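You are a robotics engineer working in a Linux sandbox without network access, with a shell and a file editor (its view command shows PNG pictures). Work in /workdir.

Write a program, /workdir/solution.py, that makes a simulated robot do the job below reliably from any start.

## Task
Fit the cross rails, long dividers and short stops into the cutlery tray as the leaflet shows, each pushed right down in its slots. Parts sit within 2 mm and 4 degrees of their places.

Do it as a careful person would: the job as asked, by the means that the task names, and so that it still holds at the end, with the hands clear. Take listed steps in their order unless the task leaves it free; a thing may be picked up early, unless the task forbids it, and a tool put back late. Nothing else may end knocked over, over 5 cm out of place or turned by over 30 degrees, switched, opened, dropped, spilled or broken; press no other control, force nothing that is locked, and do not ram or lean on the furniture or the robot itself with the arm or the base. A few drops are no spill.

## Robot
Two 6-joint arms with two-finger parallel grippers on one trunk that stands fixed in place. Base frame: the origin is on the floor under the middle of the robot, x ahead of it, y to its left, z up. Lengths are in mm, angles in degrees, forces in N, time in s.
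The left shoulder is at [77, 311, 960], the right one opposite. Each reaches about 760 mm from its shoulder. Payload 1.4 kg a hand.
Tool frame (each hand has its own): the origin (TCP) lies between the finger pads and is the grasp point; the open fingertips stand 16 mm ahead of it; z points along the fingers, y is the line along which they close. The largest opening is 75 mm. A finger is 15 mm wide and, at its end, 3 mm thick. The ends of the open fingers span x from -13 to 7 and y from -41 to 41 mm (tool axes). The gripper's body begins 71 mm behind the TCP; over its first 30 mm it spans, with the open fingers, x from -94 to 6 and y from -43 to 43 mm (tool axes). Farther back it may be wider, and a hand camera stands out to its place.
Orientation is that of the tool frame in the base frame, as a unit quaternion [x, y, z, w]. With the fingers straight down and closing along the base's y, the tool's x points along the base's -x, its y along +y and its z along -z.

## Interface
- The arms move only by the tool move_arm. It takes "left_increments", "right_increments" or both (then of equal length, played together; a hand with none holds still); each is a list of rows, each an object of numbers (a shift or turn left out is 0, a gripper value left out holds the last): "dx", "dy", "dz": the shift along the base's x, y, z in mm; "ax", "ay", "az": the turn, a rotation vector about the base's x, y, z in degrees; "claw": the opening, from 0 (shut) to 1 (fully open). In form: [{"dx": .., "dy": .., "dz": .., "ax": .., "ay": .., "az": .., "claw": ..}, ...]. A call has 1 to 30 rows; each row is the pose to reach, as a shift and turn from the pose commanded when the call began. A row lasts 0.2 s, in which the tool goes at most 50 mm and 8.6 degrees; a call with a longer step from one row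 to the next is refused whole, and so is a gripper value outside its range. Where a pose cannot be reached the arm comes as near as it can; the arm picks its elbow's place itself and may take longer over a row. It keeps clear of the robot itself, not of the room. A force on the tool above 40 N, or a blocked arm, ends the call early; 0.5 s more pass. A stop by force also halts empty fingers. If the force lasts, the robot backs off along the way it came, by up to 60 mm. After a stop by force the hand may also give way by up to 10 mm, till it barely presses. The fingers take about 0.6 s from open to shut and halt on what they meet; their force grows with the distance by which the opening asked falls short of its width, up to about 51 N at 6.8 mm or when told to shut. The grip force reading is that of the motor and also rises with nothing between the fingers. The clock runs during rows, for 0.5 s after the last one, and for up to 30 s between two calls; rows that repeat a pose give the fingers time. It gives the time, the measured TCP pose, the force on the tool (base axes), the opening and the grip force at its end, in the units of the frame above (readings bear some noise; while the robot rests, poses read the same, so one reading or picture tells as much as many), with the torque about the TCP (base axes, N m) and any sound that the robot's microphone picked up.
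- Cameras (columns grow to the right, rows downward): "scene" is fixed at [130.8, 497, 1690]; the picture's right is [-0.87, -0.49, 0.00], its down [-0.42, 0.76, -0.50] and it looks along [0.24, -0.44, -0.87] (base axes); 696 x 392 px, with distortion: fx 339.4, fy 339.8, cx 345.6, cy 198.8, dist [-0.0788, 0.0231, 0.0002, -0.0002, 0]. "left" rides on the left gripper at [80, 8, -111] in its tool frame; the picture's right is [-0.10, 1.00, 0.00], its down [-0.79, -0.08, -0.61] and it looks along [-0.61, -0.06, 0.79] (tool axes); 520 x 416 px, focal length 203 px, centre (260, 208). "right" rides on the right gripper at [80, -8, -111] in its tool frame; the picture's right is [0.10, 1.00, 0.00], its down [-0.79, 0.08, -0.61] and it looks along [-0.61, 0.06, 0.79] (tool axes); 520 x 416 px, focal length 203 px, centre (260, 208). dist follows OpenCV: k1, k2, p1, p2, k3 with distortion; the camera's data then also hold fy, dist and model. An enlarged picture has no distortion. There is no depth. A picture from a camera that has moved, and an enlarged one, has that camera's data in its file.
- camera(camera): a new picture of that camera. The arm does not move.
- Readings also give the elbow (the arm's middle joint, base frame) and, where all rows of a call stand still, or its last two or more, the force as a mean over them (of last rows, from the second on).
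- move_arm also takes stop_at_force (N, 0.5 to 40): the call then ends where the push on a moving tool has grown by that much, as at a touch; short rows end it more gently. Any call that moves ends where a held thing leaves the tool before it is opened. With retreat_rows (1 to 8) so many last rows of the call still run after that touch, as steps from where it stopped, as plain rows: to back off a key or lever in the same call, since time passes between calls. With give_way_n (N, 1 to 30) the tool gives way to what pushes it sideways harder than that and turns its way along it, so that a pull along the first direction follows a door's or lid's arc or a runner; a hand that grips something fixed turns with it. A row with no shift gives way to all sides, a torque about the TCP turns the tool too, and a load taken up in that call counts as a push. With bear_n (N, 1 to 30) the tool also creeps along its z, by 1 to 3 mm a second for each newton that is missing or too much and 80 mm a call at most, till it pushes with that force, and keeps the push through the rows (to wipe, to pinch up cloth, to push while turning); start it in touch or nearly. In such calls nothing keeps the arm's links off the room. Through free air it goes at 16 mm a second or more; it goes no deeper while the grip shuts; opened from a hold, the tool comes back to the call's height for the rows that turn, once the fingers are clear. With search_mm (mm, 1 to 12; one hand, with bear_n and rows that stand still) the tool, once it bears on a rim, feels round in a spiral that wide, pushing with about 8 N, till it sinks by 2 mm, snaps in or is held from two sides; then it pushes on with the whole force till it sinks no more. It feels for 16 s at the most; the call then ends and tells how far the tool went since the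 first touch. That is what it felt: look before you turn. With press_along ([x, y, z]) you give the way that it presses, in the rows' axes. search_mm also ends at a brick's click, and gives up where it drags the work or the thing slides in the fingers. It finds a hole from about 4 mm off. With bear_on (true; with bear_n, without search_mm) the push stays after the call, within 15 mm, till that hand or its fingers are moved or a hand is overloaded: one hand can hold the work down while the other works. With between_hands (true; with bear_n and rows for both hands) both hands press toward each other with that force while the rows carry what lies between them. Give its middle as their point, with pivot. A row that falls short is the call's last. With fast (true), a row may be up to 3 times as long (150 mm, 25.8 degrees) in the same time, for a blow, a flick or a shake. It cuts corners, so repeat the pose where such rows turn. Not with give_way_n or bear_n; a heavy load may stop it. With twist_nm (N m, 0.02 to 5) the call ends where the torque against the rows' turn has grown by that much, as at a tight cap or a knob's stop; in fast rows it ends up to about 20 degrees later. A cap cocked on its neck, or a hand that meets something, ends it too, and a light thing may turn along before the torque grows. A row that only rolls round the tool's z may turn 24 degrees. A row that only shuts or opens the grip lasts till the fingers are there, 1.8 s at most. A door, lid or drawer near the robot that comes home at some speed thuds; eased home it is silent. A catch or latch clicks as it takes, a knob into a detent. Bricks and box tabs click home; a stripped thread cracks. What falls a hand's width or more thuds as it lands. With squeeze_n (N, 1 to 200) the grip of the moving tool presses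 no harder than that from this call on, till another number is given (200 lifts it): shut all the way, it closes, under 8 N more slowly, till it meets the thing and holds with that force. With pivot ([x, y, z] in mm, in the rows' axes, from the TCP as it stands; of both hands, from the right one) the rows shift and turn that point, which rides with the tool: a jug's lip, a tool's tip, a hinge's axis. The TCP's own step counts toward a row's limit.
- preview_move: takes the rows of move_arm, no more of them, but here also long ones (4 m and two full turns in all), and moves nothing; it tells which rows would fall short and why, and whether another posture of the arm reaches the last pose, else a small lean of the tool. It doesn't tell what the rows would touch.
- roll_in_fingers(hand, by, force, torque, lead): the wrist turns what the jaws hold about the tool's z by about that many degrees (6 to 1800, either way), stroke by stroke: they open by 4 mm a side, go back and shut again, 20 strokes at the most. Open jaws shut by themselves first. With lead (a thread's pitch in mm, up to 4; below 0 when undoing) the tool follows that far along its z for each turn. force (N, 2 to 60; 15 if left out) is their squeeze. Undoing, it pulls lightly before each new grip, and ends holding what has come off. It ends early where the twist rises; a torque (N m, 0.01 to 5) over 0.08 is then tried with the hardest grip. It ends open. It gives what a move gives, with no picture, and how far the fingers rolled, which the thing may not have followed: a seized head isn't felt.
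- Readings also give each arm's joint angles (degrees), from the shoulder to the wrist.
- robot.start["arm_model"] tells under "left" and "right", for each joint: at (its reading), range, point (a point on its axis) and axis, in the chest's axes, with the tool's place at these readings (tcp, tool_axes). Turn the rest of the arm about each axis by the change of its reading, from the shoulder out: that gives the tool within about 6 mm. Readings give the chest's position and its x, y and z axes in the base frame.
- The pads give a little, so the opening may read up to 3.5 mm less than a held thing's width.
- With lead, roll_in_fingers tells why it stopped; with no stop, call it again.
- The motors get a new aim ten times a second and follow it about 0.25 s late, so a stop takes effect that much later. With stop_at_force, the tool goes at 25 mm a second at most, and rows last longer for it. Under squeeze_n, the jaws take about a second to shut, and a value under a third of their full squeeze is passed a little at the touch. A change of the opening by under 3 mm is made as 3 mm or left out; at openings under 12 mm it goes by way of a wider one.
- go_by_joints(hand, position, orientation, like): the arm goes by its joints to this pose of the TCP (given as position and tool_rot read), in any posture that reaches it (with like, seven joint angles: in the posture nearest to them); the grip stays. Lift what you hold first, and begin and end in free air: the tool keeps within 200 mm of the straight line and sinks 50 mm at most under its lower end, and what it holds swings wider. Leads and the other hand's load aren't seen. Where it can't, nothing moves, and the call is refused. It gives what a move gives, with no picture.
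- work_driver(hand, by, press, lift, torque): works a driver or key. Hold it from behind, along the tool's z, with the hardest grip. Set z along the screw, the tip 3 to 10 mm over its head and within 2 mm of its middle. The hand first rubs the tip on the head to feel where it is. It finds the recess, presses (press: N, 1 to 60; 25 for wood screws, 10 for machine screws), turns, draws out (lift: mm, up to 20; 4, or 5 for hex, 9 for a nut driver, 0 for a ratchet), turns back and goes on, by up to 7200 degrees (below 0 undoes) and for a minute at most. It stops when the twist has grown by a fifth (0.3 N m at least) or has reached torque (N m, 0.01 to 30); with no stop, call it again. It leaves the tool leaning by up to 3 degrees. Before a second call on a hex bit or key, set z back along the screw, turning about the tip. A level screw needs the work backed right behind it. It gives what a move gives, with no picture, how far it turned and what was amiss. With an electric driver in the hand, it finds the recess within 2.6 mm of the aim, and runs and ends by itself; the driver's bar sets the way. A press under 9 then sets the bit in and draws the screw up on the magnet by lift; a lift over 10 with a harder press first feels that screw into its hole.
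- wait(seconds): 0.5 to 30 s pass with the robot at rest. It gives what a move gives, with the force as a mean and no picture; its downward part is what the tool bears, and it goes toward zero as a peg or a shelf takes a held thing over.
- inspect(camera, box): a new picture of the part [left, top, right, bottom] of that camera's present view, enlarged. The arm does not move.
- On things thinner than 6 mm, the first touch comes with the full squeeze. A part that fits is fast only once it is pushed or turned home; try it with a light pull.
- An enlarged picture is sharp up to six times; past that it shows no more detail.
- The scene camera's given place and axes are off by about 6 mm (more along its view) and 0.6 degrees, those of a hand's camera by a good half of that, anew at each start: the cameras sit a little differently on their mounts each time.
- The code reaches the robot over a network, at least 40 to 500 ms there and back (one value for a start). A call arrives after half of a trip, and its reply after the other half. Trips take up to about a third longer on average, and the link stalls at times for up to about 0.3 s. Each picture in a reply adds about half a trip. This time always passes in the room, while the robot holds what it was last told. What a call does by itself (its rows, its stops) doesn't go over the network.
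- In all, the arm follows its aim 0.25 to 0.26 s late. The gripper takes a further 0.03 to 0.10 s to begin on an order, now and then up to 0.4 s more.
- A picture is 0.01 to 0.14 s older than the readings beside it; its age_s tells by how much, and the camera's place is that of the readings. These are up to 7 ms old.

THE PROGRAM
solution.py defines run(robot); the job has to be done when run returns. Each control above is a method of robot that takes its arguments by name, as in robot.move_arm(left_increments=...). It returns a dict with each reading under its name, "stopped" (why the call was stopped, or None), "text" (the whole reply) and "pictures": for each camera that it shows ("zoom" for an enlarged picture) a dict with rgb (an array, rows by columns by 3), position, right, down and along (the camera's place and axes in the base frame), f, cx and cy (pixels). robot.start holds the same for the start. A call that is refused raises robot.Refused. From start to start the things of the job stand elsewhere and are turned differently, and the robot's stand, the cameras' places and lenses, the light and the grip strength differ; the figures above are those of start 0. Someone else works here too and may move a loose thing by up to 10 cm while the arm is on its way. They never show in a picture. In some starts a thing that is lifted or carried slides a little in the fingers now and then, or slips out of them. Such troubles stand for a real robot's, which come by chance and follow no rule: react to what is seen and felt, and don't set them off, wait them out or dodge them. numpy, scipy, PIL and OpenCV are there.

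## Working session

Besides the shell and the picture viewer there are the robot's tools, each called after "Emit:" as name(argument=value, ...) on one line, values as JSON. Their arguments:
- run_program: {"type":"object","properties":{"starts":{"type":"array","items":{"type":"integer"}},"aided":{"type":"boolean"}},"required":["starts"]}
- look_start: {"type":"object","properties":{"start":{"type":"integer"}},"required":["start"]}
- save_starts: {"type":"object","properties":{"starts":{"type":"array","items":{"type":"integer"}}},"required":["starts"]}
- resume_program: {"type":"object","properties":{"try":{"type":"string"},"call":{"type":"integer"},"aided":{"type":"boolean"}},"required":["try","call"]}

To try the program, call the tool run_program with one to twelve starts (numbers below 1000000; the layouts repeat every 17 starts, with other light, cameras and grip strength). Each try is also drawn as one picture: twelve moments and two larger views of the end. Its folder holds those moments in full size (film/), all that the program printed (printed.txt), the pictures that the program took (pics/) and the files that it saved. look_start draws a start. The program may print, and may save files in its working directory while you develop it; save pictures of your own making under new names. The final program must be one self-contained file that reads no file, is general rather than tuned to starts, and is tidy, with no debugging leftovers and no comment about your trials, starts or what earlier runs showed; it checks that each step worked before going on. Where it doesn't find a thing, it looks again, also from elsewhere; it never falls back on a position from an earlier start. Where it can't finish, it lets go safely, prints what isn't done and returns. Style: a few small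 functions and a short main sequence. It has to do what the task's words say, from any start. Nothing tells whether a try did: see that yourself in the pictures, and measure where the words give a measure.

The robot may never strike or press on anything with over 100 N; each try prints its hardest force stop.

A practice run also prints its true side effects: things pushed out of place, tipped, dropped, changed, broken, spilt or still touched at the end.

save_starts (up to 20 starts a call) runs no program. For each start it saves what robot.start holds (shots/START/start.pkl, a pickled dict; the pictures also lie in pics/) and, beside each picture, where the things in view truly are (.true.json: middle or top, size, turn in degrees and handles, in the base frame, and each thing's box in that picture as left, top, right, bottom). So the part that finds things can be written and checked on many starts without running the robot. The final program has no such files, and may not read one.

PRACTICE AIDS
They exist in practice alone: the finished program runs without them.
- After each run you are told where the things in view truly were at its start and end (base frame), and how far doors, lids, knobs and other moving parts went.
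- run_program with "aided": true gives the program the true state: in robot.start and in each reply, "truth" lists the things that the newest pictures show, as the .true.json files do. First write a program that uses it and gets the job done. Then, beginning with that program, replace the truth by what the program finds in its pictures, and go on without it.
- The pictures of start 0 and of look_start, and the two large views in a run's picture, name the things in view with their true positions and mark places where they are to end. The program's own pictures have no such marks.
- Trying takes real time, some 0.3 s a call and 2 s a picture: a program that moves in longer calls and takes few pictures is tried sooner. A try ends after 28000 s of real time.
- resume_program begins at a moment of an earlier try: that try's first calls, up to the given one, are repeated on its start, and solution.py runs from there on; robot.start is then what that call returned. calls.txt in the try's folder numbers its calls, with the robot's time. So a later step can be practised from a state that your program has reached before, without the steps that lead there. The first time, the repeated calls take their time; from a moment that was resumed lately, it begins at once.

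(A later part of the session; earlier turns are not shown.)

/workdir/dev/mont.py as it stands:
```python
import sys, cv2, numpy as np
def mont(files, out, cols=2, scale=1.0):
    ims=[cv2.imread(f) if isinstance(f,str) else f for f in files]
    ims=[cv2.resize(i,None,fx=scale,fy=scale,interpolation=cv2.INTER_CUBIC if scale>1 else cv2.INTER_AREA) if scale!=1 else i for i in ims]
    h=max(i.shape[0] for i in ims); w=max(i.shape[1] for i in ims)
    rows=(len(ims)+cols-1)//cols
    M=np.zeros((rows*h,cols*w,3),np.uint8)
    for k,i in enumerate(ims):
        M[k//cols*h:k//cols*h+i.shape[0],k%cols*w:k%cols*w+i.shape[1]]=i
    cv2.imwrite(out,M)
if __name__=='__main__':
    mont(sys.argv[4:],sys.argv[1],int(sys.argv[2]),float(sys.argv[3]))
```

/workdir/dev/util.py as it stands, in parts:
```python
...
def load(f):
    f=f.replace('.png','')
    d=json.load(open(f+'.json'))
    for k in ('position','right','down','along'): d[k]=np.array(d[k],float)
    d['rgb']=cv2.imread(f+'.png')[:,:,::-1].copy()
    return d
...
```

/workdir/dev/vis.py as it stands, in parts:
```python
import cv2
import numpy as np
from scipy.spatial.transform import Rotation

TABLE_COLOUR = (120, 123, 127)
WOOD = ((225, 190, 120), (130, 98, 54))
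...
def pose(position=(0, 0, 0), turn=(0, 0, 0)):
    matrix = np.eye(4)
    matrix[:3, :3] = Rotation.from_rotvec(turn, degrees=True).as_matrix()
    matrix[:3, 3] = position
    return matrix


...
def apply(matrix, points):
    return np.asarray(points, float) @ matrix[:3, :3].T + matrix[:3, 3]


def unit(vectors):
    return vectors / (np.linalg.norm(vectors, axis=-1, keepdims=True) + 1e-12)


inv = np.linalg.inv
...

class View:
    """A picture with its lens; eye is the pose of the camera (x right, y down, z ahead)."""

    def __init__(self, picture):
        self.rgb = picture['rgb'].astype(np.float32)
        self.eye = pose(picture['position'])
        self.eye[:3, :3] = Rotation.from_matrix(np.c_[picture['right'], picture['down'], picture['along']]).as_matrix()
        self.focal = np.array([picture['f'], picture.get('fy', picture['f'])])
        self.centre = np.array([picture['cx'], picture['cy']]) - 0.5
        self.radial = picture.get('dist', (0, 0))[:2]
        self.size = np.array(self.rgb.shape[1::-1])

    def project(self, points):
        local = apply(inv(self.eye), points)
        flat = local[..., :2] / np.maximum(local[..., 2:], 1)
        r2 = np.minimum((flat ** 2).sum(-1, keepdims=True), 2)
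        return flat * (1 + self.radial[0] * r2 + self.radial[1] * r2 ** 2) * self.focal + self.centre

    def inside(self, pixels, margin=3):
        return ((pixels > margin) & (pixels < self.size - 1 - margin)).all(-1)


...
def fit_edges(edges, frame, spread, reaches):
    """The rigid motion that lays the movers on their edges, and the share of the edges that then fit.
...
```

View /tmp/m.png

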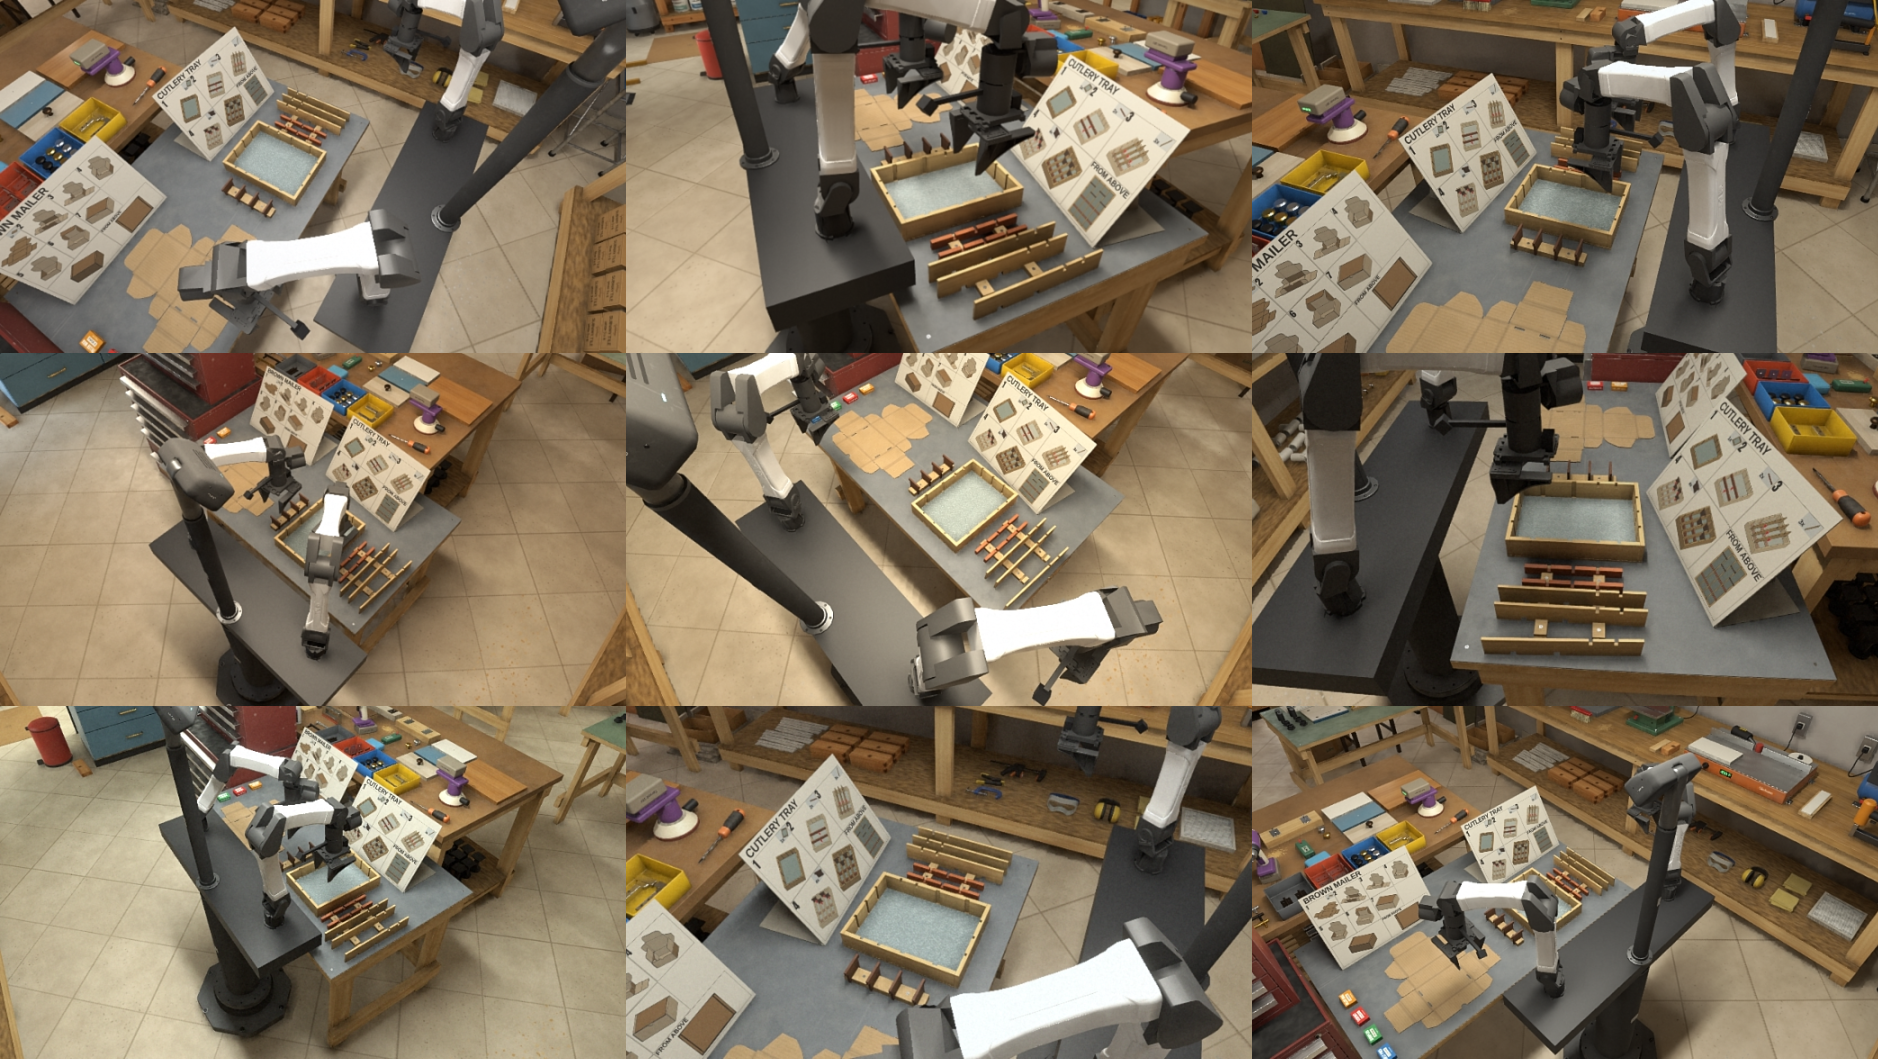

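View /tmp/m2.png

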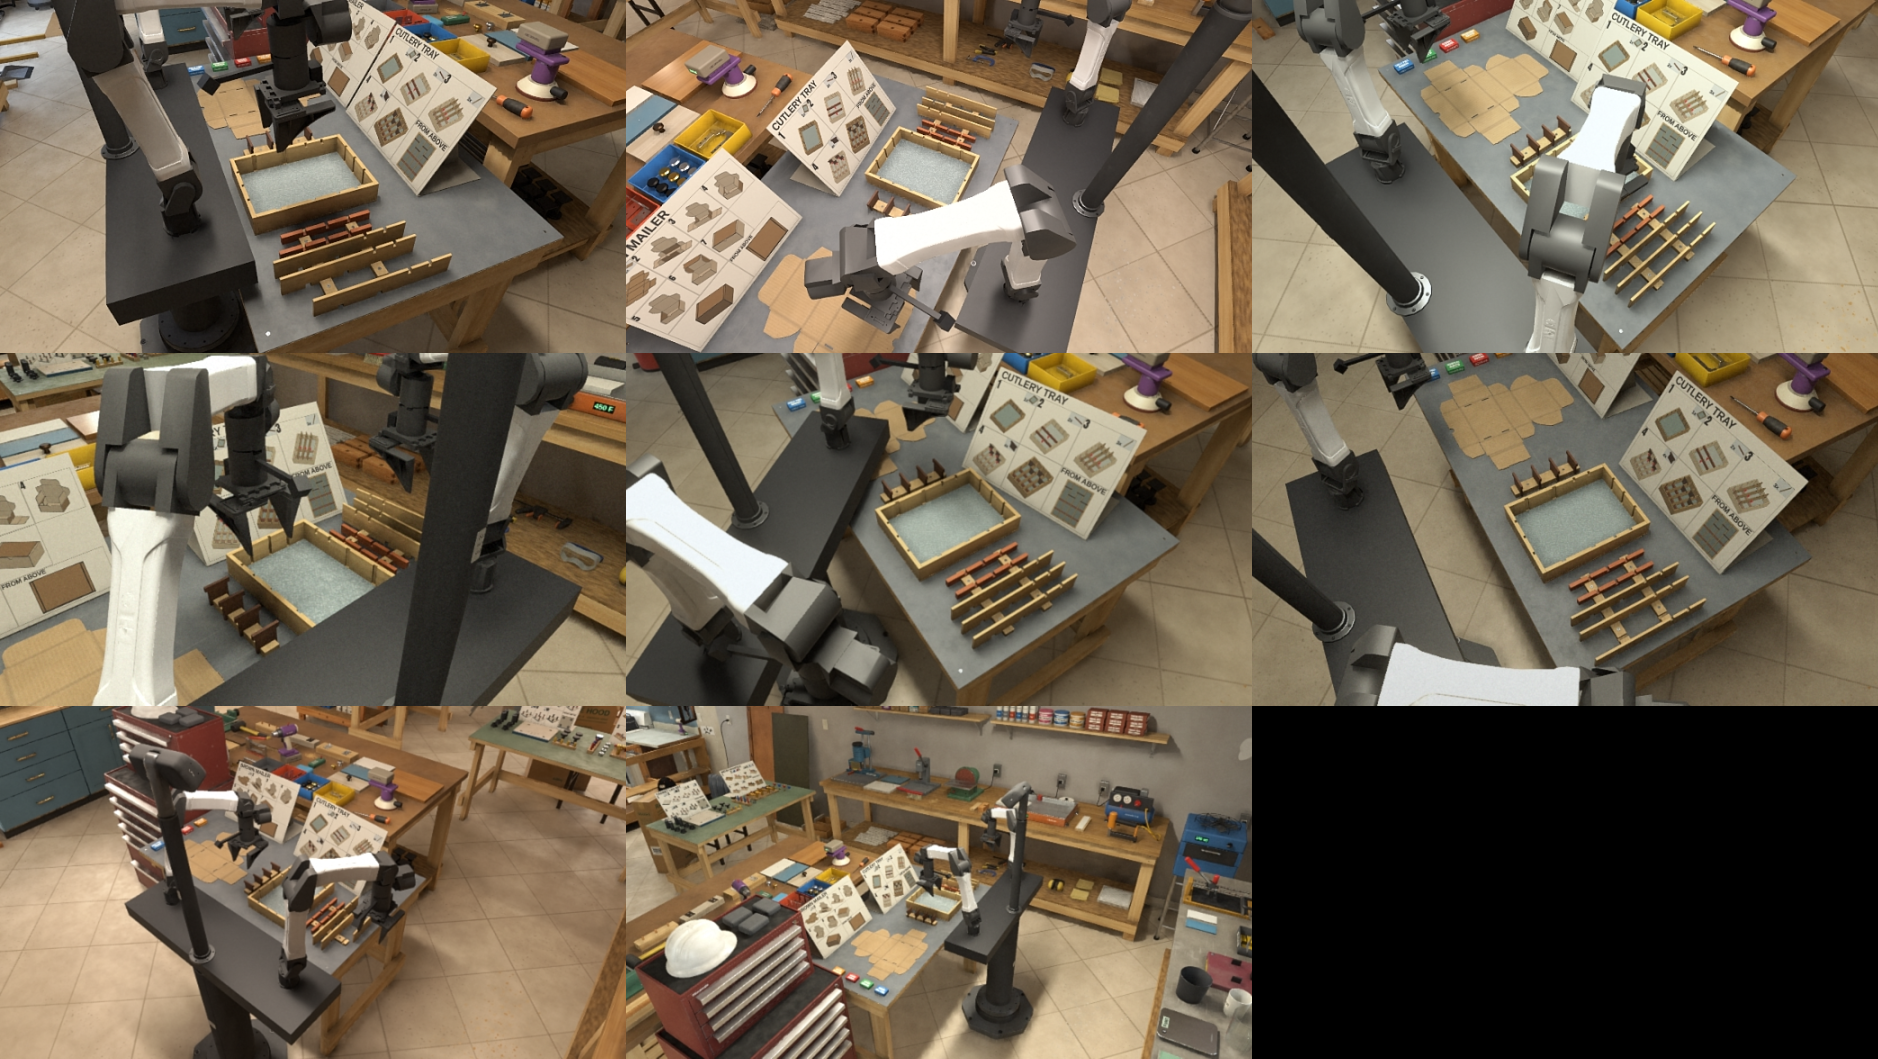

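```bash
cd /workdir; ls runs/007_start2/pics | head -100 | tr '\n' ' '; echo; cat runs/007_start2/printed.txt | head -30; python3 - <<'E'
import pickle,numpy as np
np.set_printoptions(precision=2,suppress=True,linewidth=200)
st=pickle.load(open('shots/0/start.pkl','rb'))
print(st.keys())
for s in ('left','right'):
    for k,v in st['arm_model'][s].items(): print(s,k,np.array(v) if not isinstance(v,str) else v)
E
```

```text
000_left.json 000_left.png 000_right.json 000_right.png 000_scene.json 000_scene.png 003_right.json 003_right.png 005_right.json 005_right.png 008_right.json 008_right.png 010_right.json 010_right.png 012_right.json 012_right.png 015_right.json 015_right.png 017_right.json 017_right.png 019_right.json 019_right.png 021_right.json 021_right.png 024_right.json 024_right.png 026_right.json 026_right.png 028_right.json 028_right.png 031_right.json 031_right.png 033_right.json 033_right.png 035_right.json 035_right.png 037_right.json 037_right.png 039_right.json 039_right.png 041_right.json 041_right.png 044_right.json 044_right.png 046_right.json 046_right.png 048_right.json 048_right.png 050_right.json 050_right.png 052_right.json 052_right.png 054_right.json 054_right.png 057_right.json 057_right.png 059_right.json 059_right.png 061_right.json 061_right.png 067_right.json 067_right.png 070_right.json 070_right.png 074_right.json 074_right.png 077_right.json 077_right.png 081_right.json 081_right.png 084_right.json 084_right.png 088_right.json 088_right.png 091_right.json 091_right.png 095_right.json 095_right.png 098_right.json 098_right.png 104_left.json 104_left.png 106_left.json 106_left.png 108_left.json 108_left.png 111_left.json 111_left.png 113_left.json 113_left.png 115_left.json 115_left.png 117_left.json 117_left.png 120_left.json 120_left.png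 122_left.json 122_left.png 
left cmd [ 250.  400. 1000.] err [1.2 0.4 0.9] [ 0.46  0.   -0.11] F [-0.9, -1.0, -1.3] w 75.0 None
right cmd [ 400. -100.  950.] err [-3.1 -0.4  4.4] [0.34 0.13 0.03] F [1.2, 1.8, 1.0] w 75.0 None
dict_keys(['stopped', 'text', 'taken', 'pictures']) taken
right cmd [ 440. -160.  880.] err [ 1.8 -0.9 -4.2] [-0.57 -0.46 -0.11] F [2.5, 0.3, 0.2] w 75.0 None
right cmd [ 440. -240.  860.] err [ 2.1  2.  -1.9] [0.3  0.64 0.39] F [3.8, 1.0, -0.8] w 75.0 None
right cmd [400. -20. 900.] err [-0.2 -3.9  3.9] [ 0.21 -0.15  0.15] F [-2.1, -2.6, -1.3] w 75.0 None
right cmd [400.  60. 870.] err [-3.1  2.2  0. ] [-0.16  0.2  -0.28] F [-3.6, -4.1, -0.7] w 75.0 None
right cmd [400.   0. 950.] err [ 1.9  1.9 -6.2] [ 0.02 -0.04 -0.36] F [-1.0, -0.9, -1.4] w 75.0 None
right cmd [360.  20. 860.] err [ 0.9 -0.6  7.9] [ 0.71 -0.44 -0.53] F [0.9, 0.8, 0.1] w 75.0 None
right cmd [430.  20. 850.] err [-2.5 -1.3 -0.4] [-0.74  0.1   0.69] F [2.5, 1.4, 0.3] w 75.0 None
right cmd [500. -40. 860.] err [ 0.6  0.5 -1.3] [ 0.16 -0.2   0.11] F [3.7, 0.1, -0.4] w 75.0 None
right cmd [ 400. -100.  900.] err [ 2.1  1.8 -3.8] [0.41 0.41 0.16] F [3.6, 1.6, 0.8] w 75.0 None
right cmd [ 350. -100.  950.] err [ 0.5  0.6 -0.2] [-0.17  0.32  0.15] F [-0.3, -0.7, 1.2] w 75.0 None
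right cmd [ 450. -280.  900.] err [-0.1 -1.3  1. ] [ 0.01 -0.13 -0.47] F [2.9, 0.9, 0.1] w 75.0 None
right cmd [390. -10. 850.] err [0.8 0.1 1.9] [ 0.08 -0.17  0.24] F [-3.1, -1.7, -0.8] w 75.0 None
{'dy': 5} [-0.7  4.9  0.6] [0.11 0.11 0.02] [-1.0, -2.0, -1.0] [-0.03, -0.05, 0.02] [41.8, 38.6, 0.0, 81.2, 48.7, 99.8, 40.6] None
{'dy': 5} [-0.6  4.6 -0.1] [0. 0. 0.] [0.0, -0.9, -0.5] [0.07, -0.01, 0.01] [42.3, 39.2, 0.0, 80.1, 49.3, 99.8, 41.1] None
{'dy': -5} [-0.4 -2.8 -2.7] [-0.23  0.24 -0.03] [1.3, 1.8, 0.3] [-0.01, 0.0, -0.07] [42.0, 39.2, 0.0, 80.8, 48.9, 99.8, 40.9] None
{'dy': -5} [-1.2 -5.4 -1.9] [-0.23  0.23 -0.03] [1.8, 1.6, -0.6] [-0.05, 0.01, -0.03] [41.6, 38.5, 0.0, 82.3, 48.3, 99.8, 40.5] None
{'dx': 5} [ 4.6 -2.3  1.9] [ 0.13 -0.23 -0.1 ] [-0.9, -1.3, -0.8] [-0.03, -0.03, -0.05] [41.1, 38.6, 0.0, 81.8, 48.4, 99.8, 40.0] None
{'dx': 5} [6.6 0.7 2.1] [ 0.24 -0.47 -0.08] [-4.0, -2.5, -0.5] [-0.01, -0.06, 0.03] [40.6, 39.2, 0.0, 80.2, 48.7, 99.7, 39.6] None
{'dx': -5} [-4.2 -0.9 -3.9] [-0.36  0.47  0.07] [1.2, 0.6, -0.3] [-0.02, 0.04, 0.03] [40.8, 39.1, 0.0, 81.3, 48.4, 99.8, 39.7] None
{'dx': -5} [-5.3 -1.2  0.1] [-0.01  0.11  0.11] [0.9, -0.2, 0.2] [0.02, 0.01, 0.01] [41.2, 38.2, 0.0, 82.7, 48.1, 99.8, 40.0] None
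{'dz': -5} [ 0.1  1.5 -1.9] [ 0.23 -0.36  0.03] [1.6, 0.7, -0.1] [-0.01, 0.02, 0.0] [41.3, 38.2, 0.0, 83.2, 47.2, 99.8, 40.1] None
{'dz': -5} [ 0.8  0.  -3. ] [ 0.11 -0.11  0.02] [-0.1, 0.9, 0.8] [0.03, 0.02, 0.04] [41.2, 38.3, 0.0, 83.8, 46.3, 99.8, 40.1] None
{'dz': 5} [-1.7 -0.7  1. ] [-0.23  0.36 -0.03] [2.4, 0.9, -0.5] [-0.01, 0.0, -0.02] [41.3, 38.3, 0.0, 83.7, 46.9, 99.8, 40.1] None
{'dz': 5} [-0.5 -1.1  2.5] [-0.23  0.34 -0.03] [-2.0, -1.3, -0.3] [0.01, -0.02, -0.02] [41.2, 38.2, 0.0, 83.1, 47.8, 99.8, 40.1] None
{'az': 2} [-0.4  0.5  0.6] [0.03 0.01 1.62] [-1.3, -1.9, -0.4] [0.05, 0.03, -0.03] [41.3, 38.1, 0.0, 83.1, 47.7, 99.5, 38.5] None
{'az': -2} [ 0.4  0.  -0.1] [ 0.3   0.11 -1.46] [-0.7, 0.5, -1.5] [0.02, 0.0, 0.07] [41.2, 38.2, 0.0, 83.1, 47.8, 99.4, 39.9] None
right cmd [390. -10. 790.] err [2.2 1.8 6.3] [ 0.48 -0.63 -0.17] F [1.0, 0.2, 0.0] w 0.0 None
dict_keys(['stopped', 'text', 'time', 'left_position', 'left_tool_rot', 'left_wrist_force', 'left_moment', 'left_gripper_width', 'left_grasp_force', 'left_joint angles', 'left_elbow', 'right_position', 'right_tool_rot', 'right_wrist_force', 'right_moment', 'right_gripper_width', 'right_grasp_force', 'right_joint angles', 'right_elbow', 'chest position', 'chest axes', 'pictures', 'arm_model'])
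left at [-34.43   4.54   0.    96.27  78.79  90.47 -34.24]
left range [[-148.  173.]
 [ -88.  118.]
 [   0.    0.]
 [   2.  175.]
 [ -88.   88.]
 [   2.  178.]
 [-118.  118.]]
left point [[ 60.  300.  -40.9]
 [ 76.5 311.3   0. ]
 [ 76.5 311.3   0. ]
 [ 93.8 323.1 263.2]
 [301.5 465.5 276.1]
 [334.5 488.2 202.4]
 [302.  466.2 166.8]]
left axis [[ 0.    0.   -1.  ]
 [-0.57  0.82  0.  ]
 [ 0.    0.    0.  ]
 [-0.57  0.82  0.  ]
 [-0.57  0.82  0.  ]
 [ 0.82  0.57  0.01]
 [-0.   -0.01  1.  ]]
left slides [False False False False False False False]
left tcp [258.1 467.5  35.8]
left tool_axes [[-1.   -0.   -0.  ]
 [-0.    1.    0.01]
 [ 0.    0.01 -1.  ]]
right at [-31.92   5.1    0.   101.85  72.65  90.71 -31.81]
right range [[-148.  173.]
 [ -88.  118.]
 [   0.    0.]
 [   2.  175.]
 [ -88.   88.]
 [   2.  178.]
 [-118.  118.]]
right point [[  60.  -300.   -40.9]
 [  77.  -310.6    0. ]
 [  77.  -310.6    0. ]
 [  96.9 -323.   263. ]
 [ 310.7 -456.1  248.9]
 [ 344.6 -477.3  175.2]
 [ 311.1 -456.9  139.6]]
right axis [[ 0.    0.    1.  ]
 [ 0.53  0.85  0.  ]
 [ 0.    0.    0.  ]
 [ 0.53  0.85  0.  ]
 [ 0.53  0.85  0.  ]
 [-0.85  0.53 -0.01]
 [-0.   -0.01 -1.  ]]
right slides [False False False False False False False]
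right tcp [ 267.  -458.7    8.7]
right tool_axes [[-1.    0.    0.  ]
 [ 0.    1.   -0.01]
 [-0.   -0.01 -1.  ]]
```

```bash
cd /workdir; python3 dev/mont.py /tmp/m.png 3 1.2 runs/007_start2/pics/{003,005,008,010,012,017}_right.png runs/007_start2/pics/{104,106,108}_left.png
```

```text
(no output)
```

View /tmp/m.png

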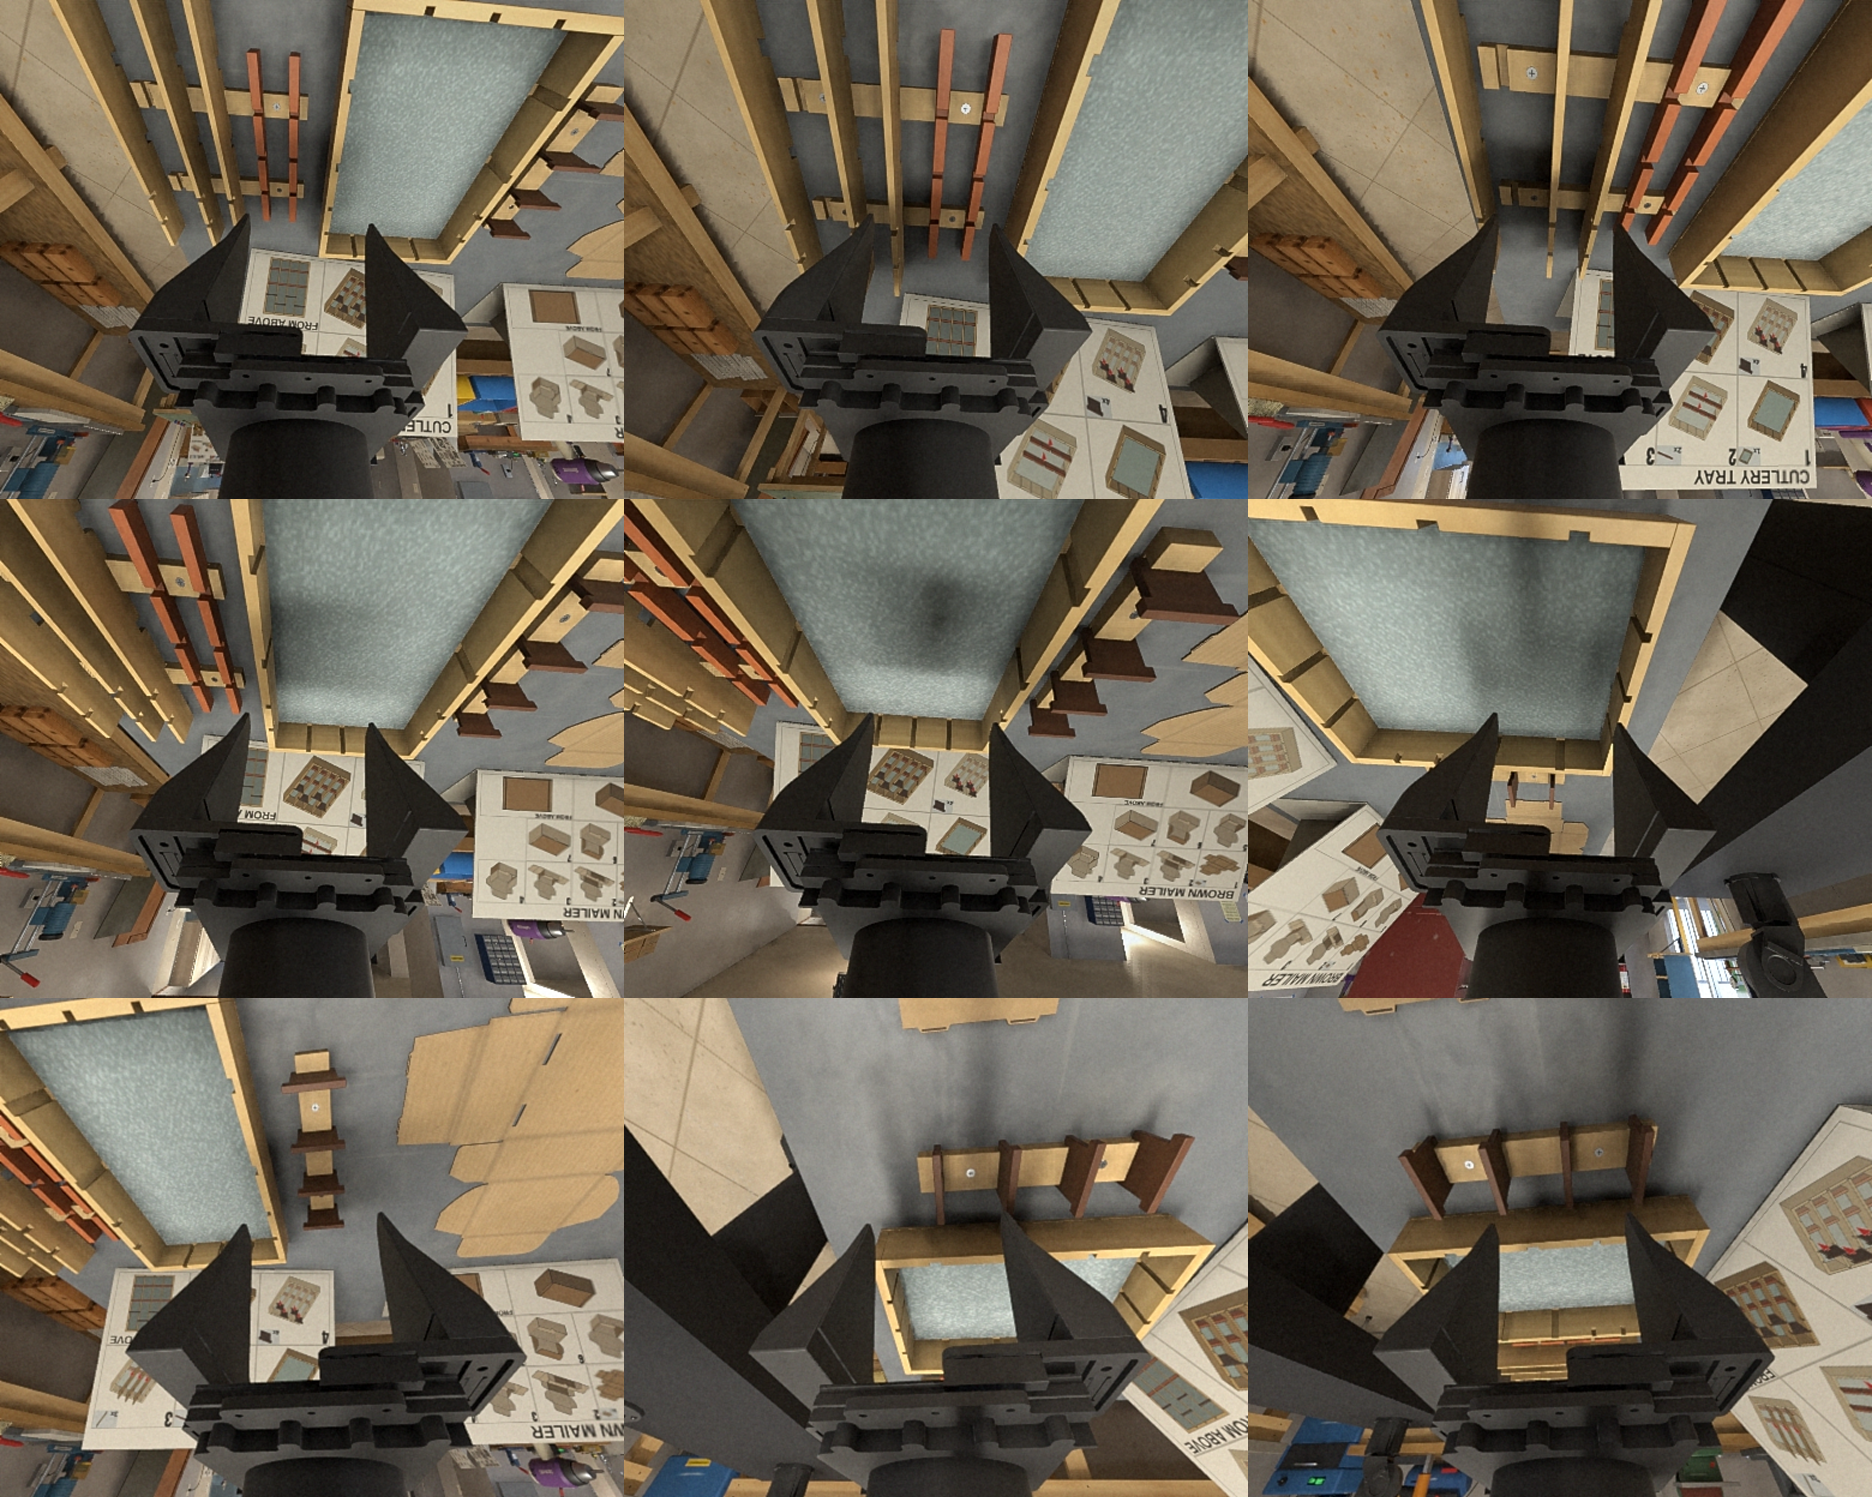

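```bash
mkdir -p /workdir/dev/src && cd /workdir/dev/src && python3 - <<'E'
s=open('../vis.py').read()
a=s.index('class View:')
open('a_geometry.py','w').write(s[:a].rstrip()+'\n')
open('b_vision.py','w').write(s[a:])
E
python3 - <<'E'
import re
p='/workdir/dev/src/a_geometry.py'
s=open(p).read()
s=s.replace("import cv2\nimport numpy as np\nfrom scipy.spatial.transform import Rotation\n",
'"""Fits the cross rails, long dividers and short stops into the cutlery tray."""\nimport cv2\nimport numpy as np\nfrom scipy.optimize import least_squares\nfrom scipy.spatial.transform import Rotation\n')
s=s.replace("TABLE_COLOUR =","TABLE_Z = 740\nTABLE_COLOUR =")
open(p,'w').write(s)
E
cat > c_arm.py <<'E'
JOINTS = [0, 1, 3, 4, 5, 6]
STIFFNESS = np.radians([80, 80, 80, 12, 10, 10]) * 1000
FULL_OPENING = 75
DOWN = pose(turn=(0, 180, 0))
FINGER_OUTLINE = [((7.3, 20.8, -49), (7.1, 6.4, -14.2)), ((7.1, 6.4, -14.2), (6.9, 1.9, 12)),
                  ((6.9, 1.9, 12), (5, 0.7, 15.4)), ((-2.6, -0.6, 16), (-30.2, 0.2, -15.7))]


def hand_pose(position, heading, lean=0):
    """Fingers down, leaning forward along the heading; the camera is behind them."""
    return pose(position, (0, 0, heading)) @ pose(turn=(0, -lean, 0)) @ DOWN


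def gap(first, second):
    """Shift and turn from one pose to another, in the base's axes."""
    turn = Rotation.from_matrix(second[:3, :3] @ first[:3, :3].T).as_rotvec(degrees=True)
    return np.r_[second[:3, 3] - first[:3, 3], turn]


class Arm:
    """Joint angles are as read; poses are true ones, as far as the calibration knows."""

    def __init__(self, robot, side):
        self.robot, self.side = robot, side
        model = {key: np.array(value) for key, value in robot.start['arm_model'][side].items()}
        self.zero, self.limits = model['at'][JOINTS], model['range'][JOINTS]
        self.pivots, self.axes = model['point'][JOINTS] + robot.start['chest position'], unit(model['axis'][JOINTS])
        self.rest = pose(model['tcp'] + robot.start['chest position'])
        self.rest[:3, :3] = Rotation.from_matrix(model['tool_axes'].T).as_matrix()
        self.offsets, self.base, self.bias = np.zeros(6), np.eye(4), np.zeros(6)
        self.read(robot.start)
        self.aim = self.joints
        view = View(robot.start['pictures'][side])
        self.mount = inv(self.tool) @ view.eye
        self.find_fingers(view)

    def chain(self, joints):
        """The tool's pose, its Jacobian (per radian) and a point on each joint's axis."""
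        turns = Rotation.from_rotvec(self.axes * (joints - self.zero)[:, None], degrees=True).as_matrix()
        link, step, pivots, axes = np.eye(4), np.eye(4), np.zeros((6, 3)), np.zeros((6, 3))
        for i, turn in enumerate(turns):
            pivots[i], axes[i] = apply(link, self.pivots[i]), link[:3, :3] @ self.axes[i]
            step[:3, :3], step[:3, 3] = turn, self.pivots[i] - turn @ self.pivots[i]
            link = link @ step
        tool = link @ self.rest
        return tool, np.vstack([np.cross(axes, tool[:3, 3] - pivots).T, axes.T]), pivots

    def inverse(self, tool, joints, limits):
        weights = np.array([1, 1, 1, 200, 200, 200.0])
        for _ in range(40):
            reached, jacobian, _ = self.chain(joints)
            miss = gap(reached, tool)
            miss = np.r_[miss[:3], np.radians(miss[3:])] * weights
            if np.linalg.norm(miss) < 0.02:
                break
            jacobian = jacobian * weights[:, None]
            step = np.degrees(jacobian.T @ np.linalg.solve(jacobian @ jacobian.T + 100 * np.eye(6), miss))
            joints = np.clip(joints + step * min(1, 20 / np.abs(step).max()), *limits.T)
        return joints, np.linalg.norm(miss)

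    def solve(self, tool, seed=None, margin=2):
        """The joint angles for a true pose, and by how much they miss it."""
        seed = self.joints if seed is None else seed
        limits = self.limits + self.offsets[:, None] + (margin, -margin)
        joints, miss = self.inverse(inv(self.base) @ tool, seed + self.offsets, limits)
        return joints - self.offsets, miss

    def tool_at(self, joints):
        return self.base @ self.chain(joints + self.offsets)[0]

    @property
    def tool(self):
        return self.tool_at(self.joints)

    def read(self, reply):
        reading = pose(reply[self.side + '_position'])
        reading[:3, :3] = Rotation.from_quat(reply[self.side + '_tool_rot']).as_matrix()
        self.joints = self.inverse(reading, np.array(reply[self.side + '_joint angles'])[JOINTS], self.limits + (-9, 9))[0]
        self.opening = reply[self.side + '_gripper_width']
        self.force = np.array(reply[self.side + '_wrist_force'])

    def find_fingers(self, view):
        """Correct the camera's mount by where it sees the fingers."""
        share = np.linspace(0.05, 0.95, 12)[:, None]
        best = 0
        for depth in (0, -7, 7):
            view.eye = self.mount @ pose((0, 0, depth))
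            points, normals = [], []
            for sign in (1, -1):
                for ends in FINGER_OUTLINE:
                    start, end = (np.add(ends, (0, self.opening / 2, 0))) * (1, sign, 1)
                    points.append(start + share * (end - start))
                    normals.append(np.tile(unit(view.project(end) - view.project(start))[::-1] * (-sign, sign), (len(share), 1)))
            points, normals = np.vstack(points), np.vstack(normals)
            edges = [(view, points, normals, np.full(points.shape, 0.577))]
            motion, fit, _ = fit_edges(edges, view.eye, (3, 3, 5, 0.3, 0.3, 0.3), (10, 6, 3, 2))
            if fit > best:
                best, mount = fit, inv(motion) @ view.eye
        self.finger_fit = best
        if best > 0.4:
            self.mount = mount

    def play(self, aims, opening=None, **options):
        """Send joint aims as rows; False if the robot broke off."""
        for first in range(0, len(aims), 30):
            batch = aims[first:first + 30]
            start = self.chain(self.aim)[0]
            rows = [dict(zip(('dx', 'dy', 'dz', 'ax', 'ay', 'az'), gap(start, self.chain(aim)[0]).tolist())) for aim in batch]
            if opening is not None:
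                rows[0]['claw'] = opening / FULL_OPENING
            reply = self.robot.move_arm(**{self.side + '_increments': rows}, **options)
            self.read(reply)
            self.aim = batch[-1]
            if reply['stopped']:
                self.aim = self.joints + self.bias
                return False
        return True

    def lead(self, joints, push):
        """How far the soft joints' aim must lead them for the tool to exert this force and moment."""
        return self.chain(joints + self.offsets)[1].T @ push / STIFFNESS

    def line(self, start, end, speed):
        """Aims that take the tool along a straight line, easing in and out."""
        first, last = self.chain(start)[0], self.chain(end)[0]
        length = max(np.linalg.norm(gap(first, last)[:3]), 6 * np.abs(end - start).max(), 6 * np.linalg.norm(gap(first, last)[3:]))
        count = int(np.ceil(length / speed * 7.5 + 1e-6))
        aims = []
        for share in np.arange(1, count + 1) / count:
            share = share ** 2 * (3 - 2 * share)
            joints = start + share * (end - start)
            tool = self.chain(joints)[0]
            tool[:3, 3] = first[:3, 3] + share * (last - first)[:3, 3]
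            aims.append(self.inverse(tool, joints, self.limits)[0])
        return aims

    def move(self, *tools, speed=170, opening=None, push=np.zeros(6), pause=1):
        aims, joints = [self.aim], self.joints
        for tool in tools:
            joints = self.solve(tool, joints)[0]
            aims += self.line(aims[-1], np.clip(joints + self.bias + self.lead(joints, push), *self.limits.T), speed)
        return self.play(aims[1:] + aims[-1:] * pause, opening)

    def grip(self, opening):
        self.play([self.aim] * 4, opening)

    def picture(self):
        view = View(self.robot.camera(camera=self.side)['pictures'][self.side])
        view.eye = self.tool @ self.mount
        return view

    def calibrate(self, sightings):
        """Fit joint offsets and base to pairs of joint angles and true camera poses; gives the worst miss."""
        def misses(values):
            self.offsets, self.base = values[:6], pose(values[6:9], values[9:])
            return np.array([gap(self.tool_at(joints) @ self.mount, eye) for joints, eye in sightings]) * (1, 1, 1, 5, 5, 5)

        spread = (2.5,) * 6 + (12, 12, 4, 0.4, 0.4, 1.5)
        values = least_squares(lambda v: np.r_[misses(v).ravel(), v / spread], np.zeros(12)).x
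        return np.abs(misses(values)).max()
E
cat > ../build.py <<'E'
import sys,glob,os
d=os.path.dirname(os.path.abspath(__file__))
def source(extra=()):
    parts=[open(f).read().strip() for f in sorted(glob.glob(d+'/src/*.py'))]+[open(d+'/'+e).read().strip() for e in extra]
    return '\n\n\n'.join(parts)+'\n'
def module(extra=()):
    import types
    open('/tmp/built.py','w').write(source(extra))
    m=types.ModuleType('built'); exec(compile(source(extra),'/tmp/built.py','exec'),m.__dict__); return m
if __name__=='__main__':
    s=source(sys.argv[1:]); compile(s,'solution.py','exec')
    open(d+'/../solution.py','w').write(s); print(len(s.split('\n')),'lines')
E
cd /workdir; cat > /tmp/t.py <<'E'
import sys,pickle,numpy as np,time
sys.path.insert(0,'dev'); import build
V=build.module()
np.set_printoptions(precision=2,suppress=True,linewidth=200)
class R: pass
for i in range(17):
    r=R(); r.start=pickle.load(open(f'shots/{i}/start.pkl','rb'))
    out=[]
    for s in('left','right'):
        t=time.time(); a=V.Arm(r,s)
        out.append('%s %.2f %s q %s'%(s,a.finger_fit,a.mount[:3,3],np.abs(a.joints-a.zero).max().round(2)))
    print(i,*out,r.start['chest position'],r.start['chest axes'][0],r.start['left_position'],r.start['right_position'])
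E
python3 /tmp/t.py
```

```text
0 left 1.00 [  73.63    6.58 -106.93] q 0.07 right 1.00 [  75.37   -6.34 -106.74] q 0.04 [0.0, 0.0, 960.0] [1.0, -0.0002, 0.0] [258.3, 467.4, 995.6] [266.9, -458.8, 968.9]
1 left 1.00 [  72.8     6.57 -103.1 ] q 0.16 right 0.58 [  82.73  -10.35 -118.8 ] q 0.09 [0.1, 0.1, 960.1] [1.0, -0.0002, 0.0] [269.0, -48.7, 971.5] [305.2, -342.6, 969.8]
2 left 0.96 [  76.99    7.81 -105.8 ] q 0.07 right 1.00 [  83.08   -6.56 -117.39] q 0.04 [0.1, -0.1, 959.8] [1.0, -0.0002, 0.0] [307.3, 128.4, 970.1] [310.2, -121.4, 970.0]
3 left 1.00 [  79.04    7.35 -111.39] q 0.05 right 0.99 [  79.15   -8.23 -109.36] q 0.03 [0.0, 0.0, 960.0] [1.0, -0.0002, 0.0] [303.1, 139.1, 1005.4] [314.7, -113.4, 970.0]
4 left 0.99 [  80.84    6.29 -112.53] q 0.08 right 0.99 [  77.69   -6.42 -109.04] q 0.12 [0.1, -0.2, 960.2] [1.0, -0.0002, 0.0] [257.8, 468.0, 968.9] [267.9, -459.5, 1007.2]
5 left 1.00 [  83.36    6.71 -115.74] q 0.05 right 0.99 [  80.36   -8.15 -111.37] q 0.06 [0.1, 0.1, 960.0] [1.0, 0.0, 0.0] [296.9, 153.4, 1019.6] [316.9, -102.0, 970.2]
6 left 1.00 [  79.04   11.23 -114.77] q 0.16 right 1.00 [  81.37   -6.48 -109.28] q 0.05 [-0.0, -0.1, 960.0] [1.0, 0.0, 0.0] [271.5, -27.7, 972.3] [264.7, -291.6, 970.7]
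7 left 0.99 [  83.15    9.77 -114.98] q 0.09 right 1.00 [  74.84   -9.38 -105.93] q 0.1 [-0.2, 0.0, 960.2] [1.0, -0.0002, 0.0] [258.9, 471.6, 970.1] [265.3, -455.8, 1010.7]
8 left 1.00 [  79.18    7.96 -110.65] q 0.08 right 1.00 [  82.84   -8.7  -113.47] q 0.07 [-0.1, -0.1, 959.9] [1.0, -0.0002, 0.0] [255.3, 467.0, 997.7] [266.6, -454.1, 995.0]
9 left 1.00 [  75.41    6.83 -104.78] q 0.1 right 0.99 [  85.72   -5.85 -110.96] q 0.05 [-0.0, 0.2, 960.0] [1.0, 0.0, 0.0] [316.5, 347.1, 968.0] [246.0, -305.6, 1017.0]
10 left 0.99 [  80.3     9.59 -107.73] q 0.11 right 1.00 [  81.07   -7.71 -109.36] q 0.09 [-0.1, -0.1, 959.8] [1.0, -0.0002, 0.0] [256.3, 468.9, 969.1] [268.5, -457.7, 968.5]
11 left 1.00 [  84.55    7.03 -114.13] q 0.06 right 0.97 [  80.57   -9.63 -111.95] q 0.1 [-0.1, -0.1, 960.0] [1.0, 0.0, 0.0] [255.2, 467.1, 1022.8] [314.5, -109.9, 970.1]
12 left 1.00 [  73.44    6.12 -105.7 ] q 0.11 right 1.00 [  82.12   -9.92 -117.37] q 0.08 [-0.0, 0.2, 960.1] [1.0, 0.0, 0.0] [270.9, -27.9, 970.8] [240.1, -361.2, 969.1]
13 left 0.97 [  84.47    6.6  -113.37] q 0.07 right 1.00 [  78.01   -2.66 -109.18] q 0.14 [-0.2, -0.0, 960.1] [1.0, 0.0004, 0.0] [296.6, 259.3, 1004.0] [303.6, -387.7, 967.7]
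14 left 0.99 [  79.89    7.68 -112.9 ] q 0.06 right 0.99 [  81.4    -5.83 -107.77] q 0.08 [-0.1, -0.1, 960.0] [1.0, -0.0002, 0.0] [258.6, 467.8, 968.9] [264.8, -455.7, 998.1]
15 left 1.00 [  77.76    8.34 -105.68] q 0.03 right 1.00 [  79.2   -10.34 -116.54] q 0.04 [0.0, 0.0, 959.8] [1.0, -0.0002, 0.0] [297.8, 152.3, 970.2] [266.5, -454.5, 1012.4]
16 left 1.00 [  81.58    8.31 -110.84] q 0.04 right 1.00 [  81.95  -10.74 -106.93] q 0.1 [-0.0, -0.2, 960.0] [1.0, -0.0002, 0.0] [344.3, 192.9, 970.0] [268.5, -457.6, 968.4]
```

```bash
cd /workdir; cat > /tmp/t.py <<'E'
import sys,pickle,numpy as np,time,cv2
sys.path.insert(0,'dev'); import build, mont
V=build.module()
np.set_printoptions(precision=2,suppress=True,linewidth=200)
class R: pass
r=R(); r.start=pickle.load(open('shots/5/start.pkl','rb'))
a=V.Arm(r,'right')
log=pickle.load(open('runs/008_start5/log.pkl','rb'))
FINGER=np.array([(5,0,16),(5,3,16),(-4,0,16),(-4,3,16),(7,6.5,-14),(-31,0,-16),(-31,4,-16),(7,22,-49),(7,0,-49),(-65,0,-52),(-65,20,-52),(7,28,-62),(7,0,-62),(-75,0,-62),(-75,28,-62)],float)
ims=[]
for rep,z,w in log:
    a.read(rep)
    for pic in (z,):
        v=V.View(pic); im=cv2.resize(pic['rgb'][:,:,::-1],None,fx=1.4,fy=1.4)
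        for s in(1,-1):
            for p in v.project(V.apply(a.tool,(FINGER+(0,a.opening/2,0))*(1,s,1))): cv2.circle(im,tuple((p*1.4).astype(int)),2,(0,255,0),-1)
        ims.append(im)
mont.mont(ims,'/tmp/m.png',2,1)
E
python3 /tmp/t.py
```

```text
(no output)
```

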